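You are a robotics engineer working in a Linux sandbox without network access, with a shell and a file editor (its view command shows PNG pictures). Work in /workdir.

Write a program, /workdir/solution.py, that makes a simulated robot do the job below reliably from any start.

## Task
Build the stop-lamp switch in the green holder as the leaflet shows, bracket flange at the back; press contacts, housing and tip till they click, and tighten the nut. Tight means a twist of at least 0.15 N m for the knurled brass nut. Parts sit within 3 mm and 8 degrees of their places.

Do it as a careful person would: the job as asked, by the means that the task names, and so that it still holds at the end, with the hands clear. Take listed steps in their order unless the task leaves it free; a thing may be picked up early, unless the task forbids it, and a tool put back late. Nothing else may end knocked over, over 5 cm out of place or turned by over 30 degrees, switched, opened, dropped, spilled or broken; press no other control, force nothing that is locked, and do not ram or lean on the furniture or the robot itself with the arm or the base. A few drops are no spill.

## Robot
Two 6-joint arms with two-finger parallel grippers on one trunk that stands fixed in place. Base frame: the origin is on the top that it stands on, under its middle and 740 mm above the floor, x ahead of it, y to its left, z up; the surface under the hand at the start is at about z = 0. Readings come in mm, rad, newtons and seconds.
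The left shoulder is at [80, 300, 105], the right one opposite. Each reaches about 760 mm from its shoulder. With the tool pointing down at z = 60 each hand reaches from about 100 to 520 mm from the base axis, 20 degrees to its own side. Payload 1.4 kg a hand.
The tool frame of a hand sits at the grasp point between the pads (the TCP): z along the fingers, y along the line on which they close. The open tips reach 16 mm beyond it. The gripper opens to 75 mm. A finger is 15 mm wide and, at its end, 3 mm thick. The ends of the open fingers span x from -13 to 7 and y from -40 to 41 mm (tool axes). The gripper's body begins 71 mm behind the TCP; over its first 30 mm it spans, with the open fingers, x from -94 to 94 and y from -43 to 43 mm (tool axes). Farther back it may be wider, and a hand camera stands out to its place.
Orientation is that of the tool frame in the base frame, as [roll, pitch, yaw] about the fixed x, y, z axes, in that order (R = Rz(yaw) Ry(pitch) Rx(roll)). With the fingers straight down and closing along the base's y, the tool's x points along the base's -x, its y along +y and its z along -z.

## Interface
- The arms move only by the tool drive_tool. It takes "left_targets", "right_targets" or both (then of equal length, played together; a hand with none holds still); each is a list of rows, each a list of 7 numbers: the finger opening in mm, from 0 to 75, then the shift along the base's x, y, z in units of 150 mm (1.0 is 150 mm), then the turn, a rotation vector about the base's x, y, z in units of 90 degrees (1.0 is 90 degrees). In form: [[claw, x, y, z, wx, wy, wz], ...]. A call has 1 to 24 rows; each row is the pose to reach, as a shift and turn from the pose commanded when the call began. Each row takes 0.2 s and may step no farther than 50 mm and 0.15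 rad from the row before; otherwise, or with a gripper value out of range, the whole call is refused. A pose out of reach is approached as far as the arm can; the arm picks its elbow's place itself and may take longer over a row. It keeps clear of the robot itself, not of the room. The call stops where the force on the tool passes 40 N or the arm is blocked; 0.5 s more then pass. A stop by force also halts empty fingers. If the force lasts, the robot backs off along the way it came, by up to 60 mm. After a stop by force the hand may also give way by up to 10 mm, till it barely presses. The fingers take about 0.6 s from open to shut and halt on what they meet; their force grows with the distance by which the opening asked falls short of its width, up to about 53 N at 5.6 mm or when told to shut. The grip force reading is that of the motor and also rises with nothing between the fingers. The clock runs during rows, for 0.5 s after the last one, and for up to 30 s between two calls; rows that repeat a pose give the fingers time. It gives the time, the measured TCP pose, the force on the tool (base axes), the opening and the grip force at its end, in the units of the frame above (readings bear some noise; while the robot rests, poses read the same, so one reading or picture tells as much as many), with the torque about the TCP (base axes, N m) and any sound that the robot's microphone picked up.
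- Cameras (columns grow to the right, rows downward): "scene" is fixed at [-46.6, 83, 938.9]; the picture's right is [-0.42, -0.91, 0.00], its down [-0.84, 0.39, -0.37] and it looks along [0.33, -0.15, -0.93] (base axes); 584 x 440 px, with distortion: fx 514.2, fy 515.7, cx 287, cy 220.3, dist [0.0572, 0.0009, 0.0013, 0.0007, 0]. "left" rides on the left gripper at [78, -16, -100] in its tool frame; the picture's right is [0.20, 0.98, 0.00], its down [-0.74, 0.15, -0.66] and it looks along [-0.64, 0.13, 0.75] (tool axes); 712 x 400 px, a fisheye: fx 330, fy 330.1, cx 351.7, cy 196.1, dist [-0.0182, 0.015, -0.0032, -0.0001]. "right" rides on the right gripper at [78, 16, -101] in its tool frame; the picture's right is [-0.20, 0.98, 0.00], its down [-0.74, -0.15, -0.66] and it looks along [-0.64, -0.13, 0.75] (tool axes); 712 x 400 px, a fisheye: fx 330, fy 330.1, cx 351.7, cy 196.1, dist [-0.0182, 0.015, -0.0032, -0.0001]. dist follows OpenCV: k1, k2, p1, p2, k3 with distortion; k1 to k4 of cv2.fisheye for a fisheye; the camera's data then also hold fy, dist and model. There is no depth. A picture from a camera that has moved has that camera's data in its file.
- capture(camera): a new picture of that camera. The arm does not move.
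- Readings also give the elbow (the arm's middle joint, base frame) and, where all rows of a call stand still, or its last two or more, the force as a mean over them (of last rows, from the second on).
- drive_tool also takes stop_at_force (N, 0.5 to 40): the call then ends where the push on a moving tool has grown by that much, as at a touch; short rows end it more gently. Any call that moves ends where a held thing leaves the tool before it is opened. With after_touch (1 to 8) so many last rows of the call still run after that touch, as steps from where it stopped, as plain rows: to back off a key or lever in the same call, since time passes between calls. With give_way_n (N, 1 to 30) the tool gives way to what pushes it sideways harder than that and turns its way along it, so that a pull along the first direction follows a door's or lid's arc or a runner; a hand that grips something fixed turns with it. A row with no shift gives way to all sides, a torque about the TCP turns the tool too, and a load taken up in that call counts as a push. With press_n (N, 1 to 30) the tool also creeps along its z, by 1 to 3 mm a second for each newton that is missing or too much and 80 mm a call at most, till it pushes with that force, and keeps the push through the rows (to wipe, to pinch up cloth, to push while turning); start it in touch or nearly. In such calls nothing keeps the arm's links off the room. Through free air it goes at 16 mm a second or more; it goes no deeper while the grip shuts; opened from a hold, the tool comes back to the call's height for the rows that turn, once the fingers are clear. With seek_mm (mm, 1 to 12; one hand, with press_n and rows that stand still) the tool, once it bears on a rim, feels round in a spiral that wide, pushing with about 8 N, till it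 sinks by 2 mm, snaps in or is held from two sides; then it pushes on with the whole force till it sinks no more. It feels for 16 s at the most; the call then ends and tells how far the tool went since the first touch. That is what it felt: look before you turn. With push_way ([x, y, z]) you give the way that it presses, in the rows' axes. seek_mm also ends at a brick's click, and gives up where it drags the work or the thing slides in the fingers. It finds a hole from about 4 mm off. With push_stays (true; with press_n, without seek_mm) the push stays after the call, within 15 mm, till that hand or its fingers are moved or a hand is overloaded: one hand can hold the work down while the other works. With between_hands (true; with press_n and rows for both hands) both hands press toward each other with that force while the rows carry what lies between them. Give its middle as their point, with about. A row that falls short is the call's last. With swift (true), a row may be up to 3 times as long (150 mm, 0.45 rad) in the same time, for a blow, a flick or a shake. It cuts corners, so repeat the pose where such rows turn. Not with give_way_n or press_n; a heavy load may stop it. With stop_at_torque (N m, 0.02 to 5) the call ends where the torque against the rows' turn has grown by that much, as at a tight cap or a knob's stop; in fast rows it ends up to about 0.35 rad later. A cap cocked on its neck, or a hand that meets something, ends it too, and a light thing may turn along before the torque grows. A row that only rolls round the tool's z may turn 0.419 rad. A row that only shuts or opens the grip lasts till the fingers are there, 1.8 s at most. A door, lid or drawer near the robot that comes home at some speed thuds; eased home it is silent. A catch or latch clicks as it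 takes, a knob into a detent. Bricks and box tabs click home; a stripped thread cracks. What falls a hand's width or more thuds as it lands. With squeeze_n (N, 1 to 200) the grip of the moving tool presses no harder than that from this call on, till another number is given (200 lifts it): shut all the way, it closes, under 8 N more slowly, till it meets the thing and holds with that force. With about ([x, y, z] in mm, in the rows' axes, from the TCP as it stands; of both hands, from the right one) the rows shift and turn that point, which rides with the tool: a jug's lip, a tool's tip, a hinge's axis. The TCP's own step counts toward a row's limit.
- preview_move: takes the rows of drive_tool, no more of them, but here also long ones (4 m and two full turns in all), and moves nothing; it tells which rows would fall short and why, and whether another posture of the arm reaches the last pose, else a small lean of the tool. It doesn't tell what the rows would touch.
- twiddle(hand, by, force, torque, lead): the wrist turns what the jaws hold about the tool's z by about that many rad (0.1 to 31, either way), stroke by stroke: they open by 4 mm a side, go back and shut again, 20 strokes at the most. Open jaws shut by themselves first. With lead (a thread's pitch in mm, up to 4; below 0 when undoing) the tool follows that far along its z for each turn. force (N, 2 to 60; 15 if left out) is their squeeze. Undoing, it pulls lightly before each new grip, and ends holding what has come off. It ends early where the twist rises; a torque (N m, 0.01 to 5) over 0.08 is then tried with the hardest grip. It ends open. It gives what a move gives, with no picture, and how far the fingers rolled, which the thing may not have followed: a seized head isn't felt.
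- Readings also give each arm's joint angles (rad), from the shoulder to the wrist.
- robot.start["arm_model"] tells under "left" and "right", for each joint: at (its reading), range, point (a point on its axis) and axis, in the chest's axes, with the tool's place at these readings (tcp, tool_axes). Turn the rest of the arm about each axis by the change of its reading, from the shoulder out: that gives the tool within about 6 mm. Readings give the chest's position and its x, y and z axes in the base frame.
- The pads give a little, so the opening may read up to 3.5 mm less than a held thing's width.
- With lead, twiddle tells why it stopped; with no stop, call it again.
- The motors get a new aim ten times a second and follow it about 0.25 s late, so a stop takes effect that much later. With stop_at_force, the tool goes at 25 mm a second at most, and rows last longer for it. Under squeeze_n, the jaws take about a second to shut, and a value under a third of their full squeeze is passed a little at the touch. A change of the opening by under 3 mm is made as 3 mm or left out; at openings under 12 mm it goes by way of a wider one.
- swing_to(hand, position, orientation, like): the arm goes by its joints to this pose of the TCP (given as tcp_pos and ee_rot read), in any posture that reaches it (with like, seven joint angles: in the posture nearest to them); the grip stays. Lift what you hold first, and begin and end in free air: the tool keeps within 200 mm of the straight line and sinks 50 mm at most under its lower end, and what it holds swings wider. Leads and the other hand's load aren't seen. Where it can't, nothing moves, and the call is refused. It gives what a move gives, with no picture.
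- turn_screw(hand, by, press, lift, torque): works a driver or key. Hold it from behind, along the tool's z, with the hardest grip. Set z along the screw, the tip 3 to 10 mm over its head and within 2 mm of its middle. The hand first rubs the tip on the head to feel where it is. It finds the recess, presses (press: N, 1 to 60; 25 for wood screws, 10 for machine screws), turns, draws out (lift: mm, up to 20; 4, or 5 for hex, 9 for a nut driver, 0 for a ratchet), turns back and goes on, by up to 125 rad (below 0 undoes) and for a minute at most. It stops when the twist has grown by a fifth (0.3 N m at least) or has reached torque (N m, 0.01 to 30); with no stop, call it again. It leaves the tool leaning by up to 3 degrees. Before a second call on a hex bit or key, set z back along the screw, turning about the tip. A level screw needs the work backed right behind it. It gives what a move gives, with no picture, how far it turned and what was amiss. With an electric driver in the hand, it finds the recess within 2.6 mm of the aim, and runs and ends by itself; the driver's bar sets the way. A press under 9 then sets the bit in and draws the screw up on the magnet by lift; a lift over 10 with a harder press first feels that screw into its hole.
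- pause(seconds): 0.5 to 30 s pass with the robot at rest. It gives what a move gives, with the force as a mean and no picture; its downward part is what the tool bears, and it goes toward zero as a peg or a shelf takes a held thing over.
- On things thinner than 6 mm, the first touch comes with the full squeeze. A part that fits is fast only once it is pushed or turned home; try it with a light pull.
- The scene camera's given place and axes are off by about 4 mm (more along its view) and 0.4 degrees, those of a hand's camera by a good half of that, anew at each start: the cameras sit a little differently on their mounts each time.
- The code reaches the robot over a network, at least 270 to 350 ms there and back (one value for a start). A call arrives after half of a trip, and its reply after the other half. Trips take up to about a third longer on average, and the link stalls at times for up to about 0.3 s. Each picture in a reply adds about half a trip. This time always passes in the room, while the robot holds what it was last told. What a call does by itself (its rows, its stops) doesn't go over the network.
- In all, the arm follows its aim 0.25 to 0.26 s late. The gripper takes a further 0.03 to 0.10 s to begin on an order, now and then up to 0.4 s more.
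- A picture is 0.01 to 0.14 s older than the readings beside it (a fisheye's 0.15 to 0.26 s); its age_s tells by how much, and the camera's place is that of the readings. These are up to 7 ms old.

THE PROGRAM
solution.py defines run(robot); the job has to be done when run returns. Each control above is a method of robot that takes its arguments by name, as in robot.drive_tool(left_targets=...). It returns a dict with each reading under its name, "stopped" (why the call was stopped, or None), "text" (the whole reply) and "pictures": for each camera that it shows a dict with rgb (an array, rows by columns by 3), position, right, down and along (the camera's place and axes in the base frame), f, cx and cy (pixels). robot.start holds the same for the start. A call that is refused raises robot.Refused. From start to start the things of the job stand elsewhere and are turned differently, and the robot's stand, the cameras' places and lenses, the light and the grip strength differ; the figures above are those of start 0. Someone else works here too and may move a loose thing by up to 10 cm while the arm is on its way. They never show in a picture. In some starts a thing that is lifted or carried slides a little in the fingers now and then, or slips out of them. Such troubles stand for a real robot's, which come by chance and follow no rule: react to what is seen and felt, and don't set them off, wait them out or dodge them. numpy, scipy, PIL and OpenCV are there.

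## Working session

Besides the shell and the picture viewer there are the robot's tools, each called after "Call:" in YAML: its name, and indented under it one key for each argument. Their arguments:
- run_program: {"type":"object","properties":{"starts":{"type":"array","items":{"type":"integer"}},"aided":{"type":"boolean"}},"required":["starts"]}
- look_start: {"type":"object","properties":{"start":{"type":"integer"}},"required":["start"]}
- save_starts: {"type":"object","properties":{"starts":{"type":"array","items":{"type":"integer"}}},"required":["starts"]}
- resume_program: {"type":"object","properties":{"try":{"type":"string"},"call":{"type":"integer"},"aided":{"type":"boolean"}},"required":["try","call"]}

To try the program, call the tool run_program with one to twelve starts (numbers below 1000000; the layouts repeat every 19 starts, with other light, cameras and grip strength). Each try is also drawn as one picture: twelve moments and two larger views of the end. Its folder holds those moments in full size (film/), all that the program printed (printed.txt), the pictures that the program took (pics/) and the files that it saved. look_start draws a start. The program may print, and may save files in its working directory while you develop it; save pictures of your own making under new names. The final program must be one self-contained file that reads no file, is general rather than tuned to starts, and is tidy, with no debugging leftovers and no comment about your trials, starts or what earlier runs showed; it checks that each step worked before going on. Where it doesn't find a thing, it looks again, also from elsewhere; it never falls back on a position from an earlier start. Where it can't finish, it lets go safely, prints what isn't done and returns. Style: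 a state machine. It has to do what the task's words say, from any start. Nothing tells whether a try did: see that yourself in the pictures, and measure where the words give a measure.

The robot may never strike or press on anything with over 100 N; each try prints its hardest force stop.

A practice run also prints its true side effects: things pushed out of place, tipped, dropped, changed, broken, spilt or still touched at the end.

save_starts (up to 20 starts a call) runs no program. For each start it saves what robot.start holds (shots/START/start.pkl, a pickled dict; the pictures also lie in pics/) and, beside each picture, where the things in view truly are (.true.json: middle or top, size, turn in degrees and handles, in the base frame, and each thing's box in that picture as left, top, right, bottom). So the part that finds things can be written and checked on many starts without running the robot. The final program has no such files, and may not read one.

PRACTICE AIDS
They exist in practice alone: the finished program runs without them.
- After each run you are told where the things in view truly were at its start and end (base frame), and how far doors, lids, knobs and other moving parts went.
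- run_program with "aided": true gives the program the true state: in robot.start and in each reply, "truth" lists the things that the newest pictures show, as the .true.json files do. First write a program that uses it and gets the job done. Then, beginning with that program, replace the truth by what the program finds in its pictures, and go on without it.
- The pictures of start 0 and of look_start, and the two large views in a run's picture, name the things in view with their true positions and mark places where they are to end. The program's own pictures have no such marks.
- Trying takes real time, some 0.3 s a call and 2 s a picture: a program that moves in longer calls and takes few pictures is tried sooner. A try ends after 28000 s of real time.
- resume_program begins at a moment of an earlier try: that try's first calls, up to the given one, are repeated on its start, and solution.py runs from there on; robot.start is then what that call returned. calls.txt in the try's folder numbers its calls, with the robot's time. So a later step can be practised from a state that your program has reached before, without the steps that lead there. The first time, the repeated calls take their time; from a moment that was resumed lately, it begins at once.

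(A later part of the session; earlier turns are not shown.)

```bash
cd /workdir && cat src/a_geometry.py | sed -n 1,240p; cat exp/devtail.py; cat dev.py | head -90; cat mc.py
```

```text
"""Builds the stop-lamp switch in the green holder, step by step as on the leaflet.

The right hand assembles. The left hand is a second eye and fetches parts that lie too far
left. The arms' readings are some degrees off, so every pose that matters is measured by
fitting edge models of the fixtures, the parts and the fingers to the hand cameras' pictures.
Lengths are in mm, angles in rad, and poses are 4 x 4 matrices in the base frame.
"""
import functools
import itertools

import cv2
import numpy as np
from scipy.optimize import least_squares
from scipy.spatial import ConvexHull, cKDTree
from scipy.spatial.distance import cdist
from scipy.spatial.transform import Rotation

DEG = np.pi / 180
X, Y, Z = np.eye(3)


# ---------------------------------------------------------------------------- rigid poses

def turn(vector):
    return cv2.Rodrigues(np.asarray(vector, float))[0]


def rotvec(matrix):
    return Rotation.from_matrix(matrix[:3, :3]).as_rotvec()


def pose(position=(0, 0, 0), rotation=None):
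    result = np.eye(4)
    result[:3, 3] = position
    if rotation is not None:
        result[:3, :3] = rotation
    return result


def spun(axis, angle):
    return pose(rotation=turn(np.asarray(axis, float) * angle))


def inverse(t):
    return pose(-t[:3, :3].T @ t[:3, 3], t[:3, :3].T)


def carry(t, points):
    return np.asarray(points, float) @ t[:3, :3].T + t[:3, 3]


def shifted(t, shift):
    return pose(t[:3, 3] + shift, t[:3, :3])


def nudged(t, step):
    """The pose shifted by step[:3] and turned about its own origin by step[3:]."""
    return pose(t[:3, 3] + step[:3], turn(step[3:]) @ t[:3, :3])


def gap(t, reference):
    """The step that nudges reference onto t."""
    return np.r_[t[:3, 3] - reference[:3, 3], rotvec(t[:3, :3] @ reference[:3, :3].T)]


def norm(vector):
    return float(np.linalg.norm(vector))


def unit(vectors):
    vectors = np.asarray(vectors, float)
    return vectors / (np.linalg.norm(vectors, axis=-1, keepdims=True) + 1e-12)


def angle_between(a, b):
    return float(np.arccos(np.clip(unit(a) @ unit(b), -1, 1)))


def heading(vector):
    return float(np.arctan2(vector[1], vector[0]))


def wrap(angle, period=2 * np.pi):
    return (angle + period / 2) % period - period / 2


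def turn_onto(a, b):
    """The smallest rotation that takes direction a to direction b."""
    return turn(unit(np.cross(a, b)) * angle_between(a, b))


def stiffness(shift, twist, axes=np.eye(3), pivot=(0, 0, 0)):
    """Inverse covariance of a pose from its spreads along and about axes through a pivot beside it."""
    result, lever = np.zeros((6, 6)), np.eye(6)
    result[:3, :3] = axes @ np.diag(np.ones(3) / np.square(shift)) @ axes.T
    result[3:, 3:] = axes @ np.diag(np.ones(3) / np.square(twist)) @ axes.T
    lever[:3, 3:] = np.cross(np.eye(3), pivot).T
    return lever.T @ result @ lever


# ---------------------------------------------------------------------------- shapes

class Shape:
    """Convex solids, for hiding and touching, and the edges that a camera sees on them."""

    FACETS = 16

    def __init__(self, spacing=1.2):
        self.spacing = spacing
        self.points = np.zeros((0, 3))
        self.tangents = np.zeros((0, 3))
        self.solids = []
        self.corners = []
        self.tints = []
        self.cones, self.sheets = [], []
        self.skins = {}
        self.low, self.high = np.full(3, np.inf), np.full(3, -np.inf)

    def line(self, a, b):
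        a, b = np.asarray(a, float), np.asarray(b, float)
        count = max(1, int(norm(b - a) / self.spacing - 0.37))
        shares = (np.arange(count) + 1) / (count + 1)
        self.points = np.vstack([self.points, a + shares[:, None] * (b - a)])
        self.tangents = np.vstack([self.tangents, np.tile(unit(b - a), (count, 1))])
        return self

    def path(self, corners):
        for a, b in zip(corners, corners[1:]):
            self.line(a, b)
        return self

    def rim(self, dx, dy, z, at=(0, 0)):
        corners = [(at[0] + i * dx / 2, at[1] + j * dy / 2, z)
                   for i, j in ((1, 1), (-1, 1), (-1, -1), (1, -1), (1, 1))]
        return self.path(corners)

    def ring(self, diameter, z, at=(0, 0)):
        count = max(12, int(np.pi * diameter / self.spacing + 0.37))
        angles = np.arange(count) * 2 * np.pi / count
        out = np.c_[np.cos(angles), np.sin(angles), np.zeros(count)]
        self.points = np.vstack([self.points, out * diameter / 2 + [at[0], at[1], z]])
        self.tangents = np.vstack([self.tangents, np.cross(Z, out)])
        return self

    def solid(self, corners, tint=None):
        corners = np.asarray(corners, float)
        self.solids.append(np.unique(ConvexHull(corners).equations.round(6), axis=0))
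        self.corners.append(corners)
        self.tints.append(tint)
        self.low, self.high = np.minimum(self.low, corners.min(axis=0)), np.maximum(self.high, corners.max(axis=0))
        return self

    def box(self, dx, dy, z0, z1, tint=None, at=(0, 0), rims=(0, 1)):
        feet = [(at[0] + i * dx / 2, at[1] + j * dy / 2) for i in (-1, 1) for j in (-1, 1)]
        for index in rims:
            self.rim(dx, dy, (z0, z1)[index], at)
        if z1 - z0 > 2.5:
            for x, y in feet:
                self.line((x, y, z0), (x, y, z1))
        return self.solid([(x, y, z) for x, y in feet for z in (z0, z1)], tint)

    def cone(self, d0, d1, z0, z1, tint=None, at=(0, 0), rims=(0, 1)):
        for index in rims:
            self.ring((d0, d1)[index], (z0, z1)[index], at)
        if z1 - z0 > 2.5:
            self.cones.append((np.array(at, float), d0 / 2, d1 / 2, z0, z1))
        angles = np.arange(self.FACETS) * 2 * np.pi / self.FACETS
        return self.solid([(at[0] + d / 2 * np.cos(a), at[1] + d / 2 * np.sin(a), z)
                           for d, z in ((d0, z0), (d1, z1)) for a in angles], tint)

    def sheet(self, corners, thickness):
        """The rim of a thin plate in the plane y = 0, with the plate on the right of the way."""
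        self.sheets.append((Shape(self.spacing).path([(x, 0, z) for x, z in corners]), thickness))
        return self

    def edges(self, eye):
        """Edge points and tangents, with the outlines that thin and round solids show to this eye."""
        points, tangents = [self.points], [self.tangents]
        for rim, thickness in self.sheets:
            facing = (np.cross(rim.tangents, Y) * (eye - rim.points)).sum(axis=1)
            points.append(rim.points - np.outer(np.sign(facing * eye[1]), Y) * thickness / 2)
            tangents.append(rim.tangents)
        for at, r0, r1, z0, z1 in self.cones:
            way = eye[:2] - at
            reach = (r0 + (r1 - r0) * (eye[2] - z0) / (z1 - z0)) / (norm(way) + 1e-9)
            count = max(2, int((z1 - z0) / self.spacing - 0.37))
            shares = (np.arange(count)[:, None] + 1) / (count + 1)
            for side in (-1, 1):
                angle = heading(way) + side * np.arccos(np.clip(reach, -1, 1))
                out = np.array([np.cos(angle), np.sin(angle)])
                a, b = np.r_[at + r0 * out, z0], np.r_[at + r1 * out, z1]
                points.append(a + shares * (b - a))
                tangents.append(np.tile(unit(b - a), (count, 1)))
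        return np.vstack(points), np.vstack(tangents)

    def first_hits(self, starts, end, grow):
        """For each segment to a common end, the share of the way at which it enters (inf: never)."""
        result = np.full(len(starts), np.inf)
        columns = np.vstack([np.transpose(starts), np.ones(len(starts))])
        for planes in self.solids:
            height = planes @ columns
            climb = (planes @ np.r_[end, 1])[:, None] - height
            share = (grow - height) / np.where(np.abs(climb) < 1e-9, 1e-9, climb)
            enter = np.where(climb <= -1e-9, share, 0).max(axis=0).clip(0)
            leave = np.where(climb > -1e-9, share, 1).min(axis=0).clip(None, 1)
            result = np.minimum(result, np.where(enter < leave, enter, np.inf))
        return result

    def hides(self, points, eye, grow=-0.08):
        return np.isfinite(self.first_hits(points, eye, grow))

    def skin(self, spacing):
        """Points all over the solids' surfaces, about that far apart."""
        if spacing not in self.skins:
            points = []
            for corners in self.corners:
                for a, b, c in corners[ConvexHull(corners).simplices]:
                    count = int(2 * max(norm(b - a), norm(c - a), norm(c - b)) / spacing) + 1
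                    i, j = np.tril_indices(count + 1)
                    points.append(a + (np.outer(i - j, b - a) + np.outer(j, c - a)) / count)
            points = np.vstack(self.corners + points)
            _, first = np.unique(np.floor(points / spacing), axis=0, return_index=True)
            self.skins[spacing] = np.unique(np.vstack(self.corners + [points[first]]), axis=0)
        return self.skins[spacing]

    def coloured(self, tint):
        """For each solid of a colour, the points of the skin that lie on it."""
        skin = self.skin(norm(self.high - self.low) / 16)
        columns = np.vstack([skin.T, np.ones(len(skin))])
        return [skin[(planes @ columns).max(axis=0) < 0.01]
                for planes, own in zip(self.solids, self.tints) if own == tint]

    def distance(self, points):
        """A lower bound of each point's distance from the shape, negative inside it."""
        columns = np.vstack([np.transpose(points), np.ones(len(points))])
        return np.min([(planes @ columns).max(axis=0) for planes in self.solids], axis=0)


# ---- development tail (not part of the final program)
import pickle, os, sys, time, io, traceback
np.set_printoptions(precision=2, suppress=True, linewidth=200)
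_log = None
class Dev: moves = []; calls = 0; n = 0; state = ""; job = None; stop = None; ck = 0; snaps = True; truth = None
def note(*a):
    global _log
    if _log is None: _log = open(Dev.logname if hasattr(Dev, "logname") else "log.txt", "a")
    if Dev.moves: m, Dev.moves = Dev.moves, []; note("moves", " ".join(m))
    _log.write(f"[{Dev.calls}] " + " ".join(str(x) for x in a) + "\n"); _log.flush()
def moved(place, part, force):
    Dev.moves.append("%.0f:%.1f,%.1f,%.1f" % (place[2, 3], *(part[:3, 3] - place[:3, 3])) + ("(%.0fN)" % force[2] if abs(force[2]) > 3 else ""))
def show(g): return "(" + " ".join("%.1f" % v for v in g[:3]) + " | " + " ".join("%.1f" % v for v in g[3:] / DEG) + ")"
def show_pose(bench, p):
    q = inverse(bench.holder) @ p
    return "<%.1f %.1f %.1f t%.0f y%.0f>" % (*q[:3, 3], np.arccos(np.clip(q[2, 2], -1, 1)) / DEG, heading(q[:3, 0]) / DEG)
def show_hold(bench, h):
    t = h.tool
    return "{%s %s c%.1f lean%.0f cl%.0f w%.0f o%.0f d%.1f tip%s}" % (h.arm.side, show_pose(bench, h.place), h.cost, np.arccos(min(1, -t[2, 2])) / DEG, heading(t[:3, 1]) / DEG, h.grip.width, h.opening, h.drop, carry(h.grip.pose, TIP * Z).round(1))
def overlay(view, things, centre, half, size=300, others=()):
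    sc = size / (2 * half); c = view.project(centre); x0, y0 = c - half
    M = np.array([[sc, 0, -x0 * sc], [0, sc, -y0 * sc]])
    o = cv2.warpAffine(view.rgb[..., ::-1], M, (size, size), flags=cv2.INTER_CUBIC); raw = o.copy()
    for s, t in things:
        p, _ = view.seen_edges(s, t, others)
        for u in view.project(carry(t, p)) @ M[:, :2].T + M[:, 2]: cv2.circle(o, (int(u[0] * 8), int(u[1] * 8)), 7, (0, 0, 255), -1, cv2.LINE_AA, 3)
    return np.vstack([raw, o])
def view_data(v):
    return dict(rgb=v.rgb, f=v.focal[0], fy=v.focal[1], cx=v.middle[0], cy=v.middle[1], dist=v.dist, model="fisheye" if v.fisheye else "x",
                position=v.pose[:3, 3], right=v.pose[:3, 0], down=v.pose[:3, 1], along=v.pose[:3, 2])
def snap(job, views, things):
    if not Dev.snaps: return
    os.makedirs("snap", exist_ok=True); shape, place = things[0]
    c = carry(place, np.vstack(shape.corners)); mid = (c.min(0) + c.max(0)) / 2; r = max(14, 0.75 * norm(np.ptp(c, axis=0)))
    others = [t for t in job.bench.near(mid, 90) if t[0] is not shape or norm(t[1][:3, 3] - place[:3, 3]) > 8]
    name = "snap/%04d_%s_%s" % (Dev.calls, job.step.name.replace(" ", ""), Dev.state)
    cv2.imwrite(name + ".jpg", np.hstack([overlay(v, things, mid, r * v.scale_at(mid), others=others) for v in views]), [1, 90])
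    dump(dict(views=views, things=dict(job.bench.things), part=things[0], held=dict(job.bench.held)), name + ".pkl")
def _registry():
    g = globals(); reg = {}
    for k, v in list(g.items()):
        if isinstance(v, Shape) or (isinstance(v, type) and v.__module__ == Shape.__module__): reg[k] = v
    for k, K in KINDS.items():
        reg["kind " + k] = K; reg.setdefault("shape " + k, K.shape)
    for s in STEPS: reg["step " + s.name] = s
    return reg
class _P(pickle.Pickler):
    def __init__(s, f, arms=True): super().__init__(f); s.ids = {id(v): k for k, v in reversed(_registry().items())}; s.arms = arms
    def persistent_id(s, o):
        if isinstance(o, Proxy): return "robot"
        if isinstance(o, Arm) and not s.arms: return "none"
        if isinstance(o, View): return ("view", view_data(o), {k: v for k, v in o.__dict__.items() if k not in ("tints", "rgb", "blind")})
        return s.ids.get(id(o))
class _U(pickle.Unpickler):
    def persistent_load(s, k):
        if k == "robot": return s.robot
        if k == "none": return None
        if isinstance(k, tuple):
            v = View(k[1]); v.__dict__.update(k[2]); return v
        return s.reg[k]
def dump(o, path, arms=False):
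    with open(path, "wb") as f: _P(f, arms).dump(o)
def load(path, robot=None):
    u = _U(open(path, "rb")); u.robot = robot; u.reg = _registry(); return u.load()
def trace(arm, batch):
    with open("trace.pkl", "ab") as f: pickle.dump(dict(call=Dev.calls, side=arm.side, state=Dev.state, before=arm.command, batch=np.array(batch), read=arm.read, way=arm.way, reply={k: v for k, v in arm.reply.items() if k != "pictures"}), f)
class Done(BaseException): pass
def checkpoint(job, state):
    Dev.state = state.__name__; Dev.job = job
    name = job.todo[0].name.replace(" ", "") if job.todo else "end"
    if Dev.state in ("find", "insert", "recover", "finish", "survey", "put_down", "tighten", "audit", "let_fall"): note("==", Dev.state, name, "t=%.0f cpu=%.0f mem=%.0f" % (job.bench.right.reply["t"], time.process_time(), __import__("resource").getrusage(0).ru_maxrss / 1024))
    if Dev.snaps and Dev.state not in ("run_down", "tick_off", "next_part", "release"):
        os.makedirs("ck", exist_ok=True)
        dump(dict(job=job, state=Dev.state, calls=Dev.calls), "ck/%04d_%s_%s.pkl" % (Dev.calls, name, Dev.state), True)
    if Dev.stop and Dev.stop(name, Dev.state): raise Done()
class Proxy:
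    def __init__(s, robot): s.r, s.start, s.Refused = robot, robot.start, robot.Refused
    def __getattr__(s, k):
        f = getattr(s.r, k)
        def call(**kw):
            Dev.calls += 1
            r = f(**kw)
            if r.get("stopped"): note("STOPPED", k, r["stopped"])
            extra = {a: b for a, b in r.items() if not a.startswith(("left_", "right_", "chest", "right joints", "left joints")) and a not in ("t", "text", "pictures", "stopped", "truth", "taken", "stops so far")}
            if extra: note("EXTRA", k, extra)
            return r
        return call
def run(robot):
    cfg = {}; os.makedirs("ck", exist_ok=True)
    exec(open("/workdir/exp/cfg.py").read(), globals(), cfg)
    Dev.stop = cfg.get("stop"); p = Proxy(robot)
    try:
        if "arm_model" not in robot.start or robot.start["t"] > 0:
            d = load(cfg["resume"], p); job = d["job"]; Dev.calls = d["calls"]
            if "hook" in cfg: cfg["hook"](job)
            for a in (job.bench.right, job.bench.left): a.__dict__.setdefault("sounds", "")
            job.run(getattr(job, cfg.get("state") or d["state"]))
        else:
            Job(p).run()
    except Done: pass
    except Exception:
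        note(traceback.format_exc()); print(traceback.format_exc()[-900:])
import glob,pickle,json,sys,time
for f in sorted(glob.glob('/workdir/src/*.py'))+['/workdir/exp/devtail.py']: exec(compile(open(f).read(),f,'exec'))
from tools import grid
Dev.logname='/dev/stdout';Dev.snaps=False
def note(*a): print(*a)
def truth(n):
    T={}
    for f in glob.glob(f'/workdir/shots/{n%19}/pics/*.true.json'):
        for t in json.load(open(f))['things']: T[t['name'].split()[-1] if 'switch plunger' not in t['name'] else 'x']=t
    return T
def trace(*a): pass
def traces(path):
    f=open(path,'rb');L=[]
    while True:
        try: L.append(pickle.load(f))
        except EOFError: return L
def plot(series,w=1200,h=190,step=5):
    im=np.full((h,w,3),255,np.uint8);lo=min(np.min(s) for s,_ in series);hi=max(np.max(s) for s,_ in series)
    Y=lambda v:h-6-(v-lo)/(hi-lo+1e-9)*(h-12)
    for g in np.arange(np.ceil(lo/step)*step,hi,step): cv2.line(im,(0,int(Y(g))),(w,int(Y(g))),(200,200,200) if g else (120,120,120),1)
    for s,c in series:
        P=np.int32(np.c_[np.linspace(6,w-6,len(s)),Y(np.array(s))]*8);cv2.polylines(im,[P],False,c,1,cv2.LINE_AA,3)
        for p in P: cv2.circle(im,tuple(map(int,p)),14,c,-1,cv2.LINE_AA,3)
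    im[-1]=0;return im
def bundle(make, p0, obs, free_pose=(0.6,0.01), it=6, reaches=(3,2.5,2,1.6,1.6,1.6), sd=1.0):
    """obs: list of (views, place, others); fits params of make(params)->Shape (same point count not needed)."""
    p=np.array(p0,float); places=[o[1] for o in obs]
    for reach in reaches:
        S=make(p); rows=[];rhs=[];n=len(p);N=n+6*len(obs)
        D=[]
        for k in range(n):
            q=p.copy();q[k]+=0.01;D.append(make(q))
        ag=[]
        for j,(views,_,others) in enumerate(obs):
            T=places[j]
            for v in views:
                eye=carry(inverse(T),v.eye);P,Tn=S.edges(eye)
                dP=[]
                for Sk in D:
                    Pk=Sk.edges(eye)[0]
                    if len(Pk)!=len(P): Pk=Pk[cKDTree(Pk).query(P)[1]];dd=(Pk-P)/0.01;dd[np.linalg.norm(dd,axis=1)>2]=0
                    else: dd=(Pk-P)/0.01
                    dP.append(dd)
                keep=~S.hides(P,eye)&v.shows(v.project(carry(T,P)))&~v.hidden(carry(T,P),others)
                if keep.sum()<4: continue
                w,off,wt,sl,cl=edge_terms(v,T,P[keep],Tn[keep],reach)
                R=np.zeros((len(w),N))
                for k in range(n): R[:,k]=((dP[k][keep]@T[:3,:3].T)*sl).sum(1)
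                R[:,n+6*j:n+6*j+6]=np.c_[sl,np.cross(w-T[:3,3],sl)]
                s=np.sqrt(wt)/0.6;rows.append(R*s[:,None]);rhs.append(off*s);ag.append(np.mean(cl*(np.abs(off)<.8)))
        A=np.vstack(rows);b=np.concatenate(rhs);H=A.T@A;g=A.T@b
        H[:n,:n]+=np.eye(n)/sd**2;g[:n]-=(p-p0)/sd**2
        for j in range(len(obs)):
            F=free_pose if isinstance(free_pose,np.ndarray) else stiffness(*free_pose);s=slice(n+6*j,n+6*j+6);H[s,s]+=F;g[s]-=F@gap(places[j],obs[j][1])
        x=np.linalg.solve(H,g);p=p+x[:n];places=[nudged(T,x[n+6*j:n+6*j+6]) for j,T in enumerate(places)]
    print('params',p.round(2),'\n    sd',np.sqrt(np.diag(np.linalg.inv(H))[:n]).round(2),'agree %.2f'%np.mean(ag))
    return p,places
class Stub:
    start=None; Refused=Exception
def fingers_on(v,fing,c,half,size=450):
    im=overlay(v,[],c,half*v.scale_at(c),size)[:size].copy(); sc=size/(2*half*v.scale_at(c)); o=v.project(c)-half*v.scale_at(c)
    for s,T in fing:
        for u in (v.project(carry(T,s.points))-o)*sc: cv2.circle(im,(int(u[0]*8),int(u[1]*8)),9,(0,255,255),-1,cv2.LINE_AA,3)
    return im
from PIL import Image
def pic(path):
    d=json.load(open(path.replace('.png','.json'))); d['rgb']=np.array(Image.open(path).convert('RGB')); return View(d)
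"""planner Monte Carlo: mc.py part n [runs]"""
from dev import *
import dev
dev.note=lambda *a: (print("     ",*a) if "-vv" in sys.argv else None)
part=sys.argv[1]; n=int(sys.argv[2]); rng=np.random.default_rng(int(sys.argv[3]) if len(sys.argv)>3 else 0)
cks=[sorted(glob.glob(r+'/ck/*_%s_plan.pkl'%part.replace(' ','')))[:1] for r in sorted(glob.glob('runs/02[14-9]_start*')+glob.glob('runs/0[3-9]*_start*'))]
cks=[c[0] for c in cks if c]
import collections; tally=collections.Counter()
for i in range(n):
    ck=cks[i%len(cks)]; job=load(ck,Stub())['job']; b=job.bench; step=job.step; kind=step.kind
    b.shunned=[]; b.ruled_out=[]; src=b.things.pop(step.name)[1][:3,3]
    r=rng.integers(len(kind.rests))
    while True:
        s=rng.uniform(); p=(src*s+b.holder[:3,3]*(1-s)+rng.normal(size=3)*40)*[1,1,0]
        place=pose(p,turn(Z*rng.uniform(0,7)))@kind.rests[r]; sk=carry(place,kind.shape.skin(2))
        if b.distance(sk)>0.3 and b.floor.distance(sk).min()>0: break
    start=place; b.put(step.name,kind.shape,place); gapn=b.distance(sk,(step.name,)); way=[]; t=time.time()
    for k in range(5):
        try: job.plan()
        except Trouble as e: way.append('FAIL'); break
        way.append('%s%.0f>%.0f%s'%(job.hold.arm.side[0],np.arccos(min(1,-job.hold.tool[2,2]))/DEG,np.arccos(min(1,-job.goal.tool[2,2]))/DEG,'!' if job.goal.site.final else ''))
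        if job.goal.site.final: break
        b.put(step.name,kind.shape,job.goal.site.place)
    ok=way[-1].endswith('!'); tally[(int(r),len(way) if ok else 'F')]+=1
    if not ok or len(way)>2 or '-v' in sys.argv: print(ck.split('/')[1],'rest',r,show_pose(b,start),'gap%.0f'%gapn,way,'%.0fs'%(time.time()-t))
print(part,[round(float(kind.steadiness(r)),2) for r in kind.rests],sorted(tally.items(),key=str))
```

```bash
cd /workdir && grep -h EXTRA runs/024_start*/log.txt | grep -v "'heard': 'snap'}" | cut -c1-260 | sort | uniq | head -20; grep -n "tip\|press\|stall" runs/024_start26/log.txt | tail -30 | cut -c1-200
```

```text
[138] EXTRA drive_tool {'stopped in row 8 (right hand)': 'the force on the tool passed its limit at 40 N (the readings are from after the stop); the commanded pose is now the measured one'}
[139] EXTRA drive_tool {'stopped in row 7 (right hand)': 'the force on the tool passed its limit at 40 N (the readings are from after the stop); the commanded pose is now the measured one'}
[140] EXTRA drive_tool {'stopped in row 7 (right hand)': 'the force on the tool passed its limit at 40 N (the readings are from after the stop); the commanded pose is now the measured one'}
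[142] EXTRA drive_tool {'stopped in row 5 (right hand)': 'the force on the tool passed its limit at 40 N (the readings are from after the stop); the commanded pose is now the measured one'}
[143] EXTRA drive_tool {'stopped in row 7 (right hand)': 'the force on the tool passed its limit at 40 N (the readings are from after the stop); the commanded pose is now the measured one'}
[144] EXTRA drive_tool {'stopped in row 8 (right hand)': 'the force on the tool passed its limit at 40 N (the readings are from after the stop); the commanded pose is now the measured one'}
[145] EXTRA drive_tool {'stopped in row 7 (right hand)': 'the force on the tool passed its limit at 40 N (the readings are from after the stop); the commanded pose is now the measured one'}
[146] EXTRA drive_tool {'stopped in row 7 (right hand)': 'the force on the tool passed its limit at 40 N (the readings are from after the stop); the commanded pose is now the measured one'}
[148] EXTRA drive_tool {'stopped in row 5 (right hand)': 'the force on the tool passed its limit at 41 N (the readings are from after the stop); the commanded pose is now the measured one'}
[149] EXTRA drive_tool {'stopped in row 7 (right hand)': 'the force on the tool passed its limit at 41 N (the readings are from after the stop); the commanded pose is now the measured one'}
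[151] EXTRA drive_tool {'stopped in row 4 (right hand)': 'the force on the tool passed its limit at 42 N (the readings are from after the stop); the commanded pose is now the measured one'}
[152] EXTRA drive_tool {'stopped in row 6 (right hand)': 'the held thing left the tool; the commanded pose is now the measured one'}
[286] EXTRA drive_tool {'right hand out of reach, approached as far as the arm can': "row 6 (row 6: the arm would meet the robot's body; short by 4.0 mm and 0.157 rad)"}
[287] EXTRA drive_tool {'right hand out of reach, approached as far as the arm can': "row 1 (row 1: the arm would meet the robot's body; short by 7.0 mm and 0.122 rad)"}
[289] EXTRA drive_tool {'right hand out of reach, approached as far as the arm can': "row 1 (row 1: the arm would meet the robot's body; short by 14.0 mm and 0.105 rad)"}
[464] EXTRA drive_tool {'stopped in row 3 (right hand)': 'the force on the tool passed its limit at 50 N (the readings are from after the stop); the commanded pose is now the measured one'}
[484] EXTRA drive_tool {'the right upper arm leant on something, up to 18 N': ''}
[486] EXTRA drive_tool {'the right upper arm leant on something, up to 18 N': ''}
[490] EXTRA drive_tool {'stopped in row 4 (right hand)': 'the force on the tool passed its limit at 51 N (the readings are from after the stop); the commanded pose is now the measured one'}
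[589] EXTRA drive_tool {'right hand out of reach, approached as far as the arm can': "row 15 (row 15: the arm would meet the robot's body; short by 4.0 mm and 0.035 rad)"}
14:[68] locate tip 3 [(np.float64(0.87), '<22.3 91.7 -0.0 t0 y0>'), (np.float64(0.42), '<223.4 133.4 0.0 t0 y0>'), (0.05, '<193.7 137.0 0.0 t0 y0>')]
25:[68] way 0.2 552 2 {right <-180.4 111.5 -0.0 t0 y95> c0.0 lean0 cl-175 w34 o43 d0.0 tip[ 0.8  0.  13. ]} {right <0.0 0.0 11.0 t0 y0> c0.2 lean0 cl90 w34 o39 d0.0 tip[ 0.8  0.  13. ]}
34:[78] carry {right <0.0 0.0 11.0 t0 y0> c0.2 lean0 cl90 w34 o39 d0.0 tip[ 0.8  0.  13. ]}
37:[82] way 5.2 19110 8 {right <-180.4 17.1 -0.0 t0 y40> c5.0 lean2 cl130 w34 o39 d0.0 tip[ 2.5 -0.1 10.4]} {right <-180.4 17.1 -0.0 t0 y40> c0.0 lean0 cl130 w34 o43 d0.0 tip[ 0.8  0.  13. ]} {right <
38:[82] carry {right <-180.4 17.1 -0.0 t0 y40> c5.0 lean2 cl130 w34 o39 d0.0 tip[ 2.5 -0.1 10.4]}
43:[91] way 0.2 492 2 {right <-180.4 17.1 -0.0 t0 y40> c0.0 lean0 cl130 w34 o43 d0.0 tip[ 0.8  0.  13. ]} {right <0.0 0.0 11.0 t0 y0> c0.2 lean0 cl90 w34 o39 d0.0 tip[ 0.8  0.  13. ]}
53:[102] carry {right <0.0 0.0 11.0 t0 y0> c0.2 lean0 cl90 w34 o39 d0.0 tip[ 0.8  0.  13. ]}
63:[126] way 0.2 99 2 {right <-54.3 139.5 5.9 t0 y-180> c0.2 lean0 cl180 w10 o19 d0.0 tip[ 0.  -0.8 20. ]} {right <0.2 -9.0 15.1 t0 y180> c0.0 lean0 cl180 w10 o15 d0.0 tip[ 0.  -0.8 20. ]}
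83:[141] carry {right <0.2 -9.0 15.1 t0 y180> c0.0 lean0 cl180 w10 o15 d0.0 tip[ 0.  -0.8 20. ]}
104:[147] way 20.5 6918 1 {right <0.2 -9.0 15.1 t0 y180> c20.5 lean0 cl180 w10 o15 d0.0 tip[-0.   0.1 21.5]}
105:[147] carry {right <0.2 -9.0 15.1 t0 y180> c20.5 lean0 cl180 w10 o15 d0.0 tip[-0.   0.1 21.5]}
114:[150] way 29.5 10308 1 {right <0.2 -9.0 15.1 t0 y180> c29.5 lean0 cl180 w10 o15 d0.0 tip[-0.   0.1 21.5]}
115:[150] carry {right <0.2 -9.0 15.1 t0 y180> c29.5 lean0 cl180 w10 o15 d0.0 tip[-0.   0.1 21.5]}
```

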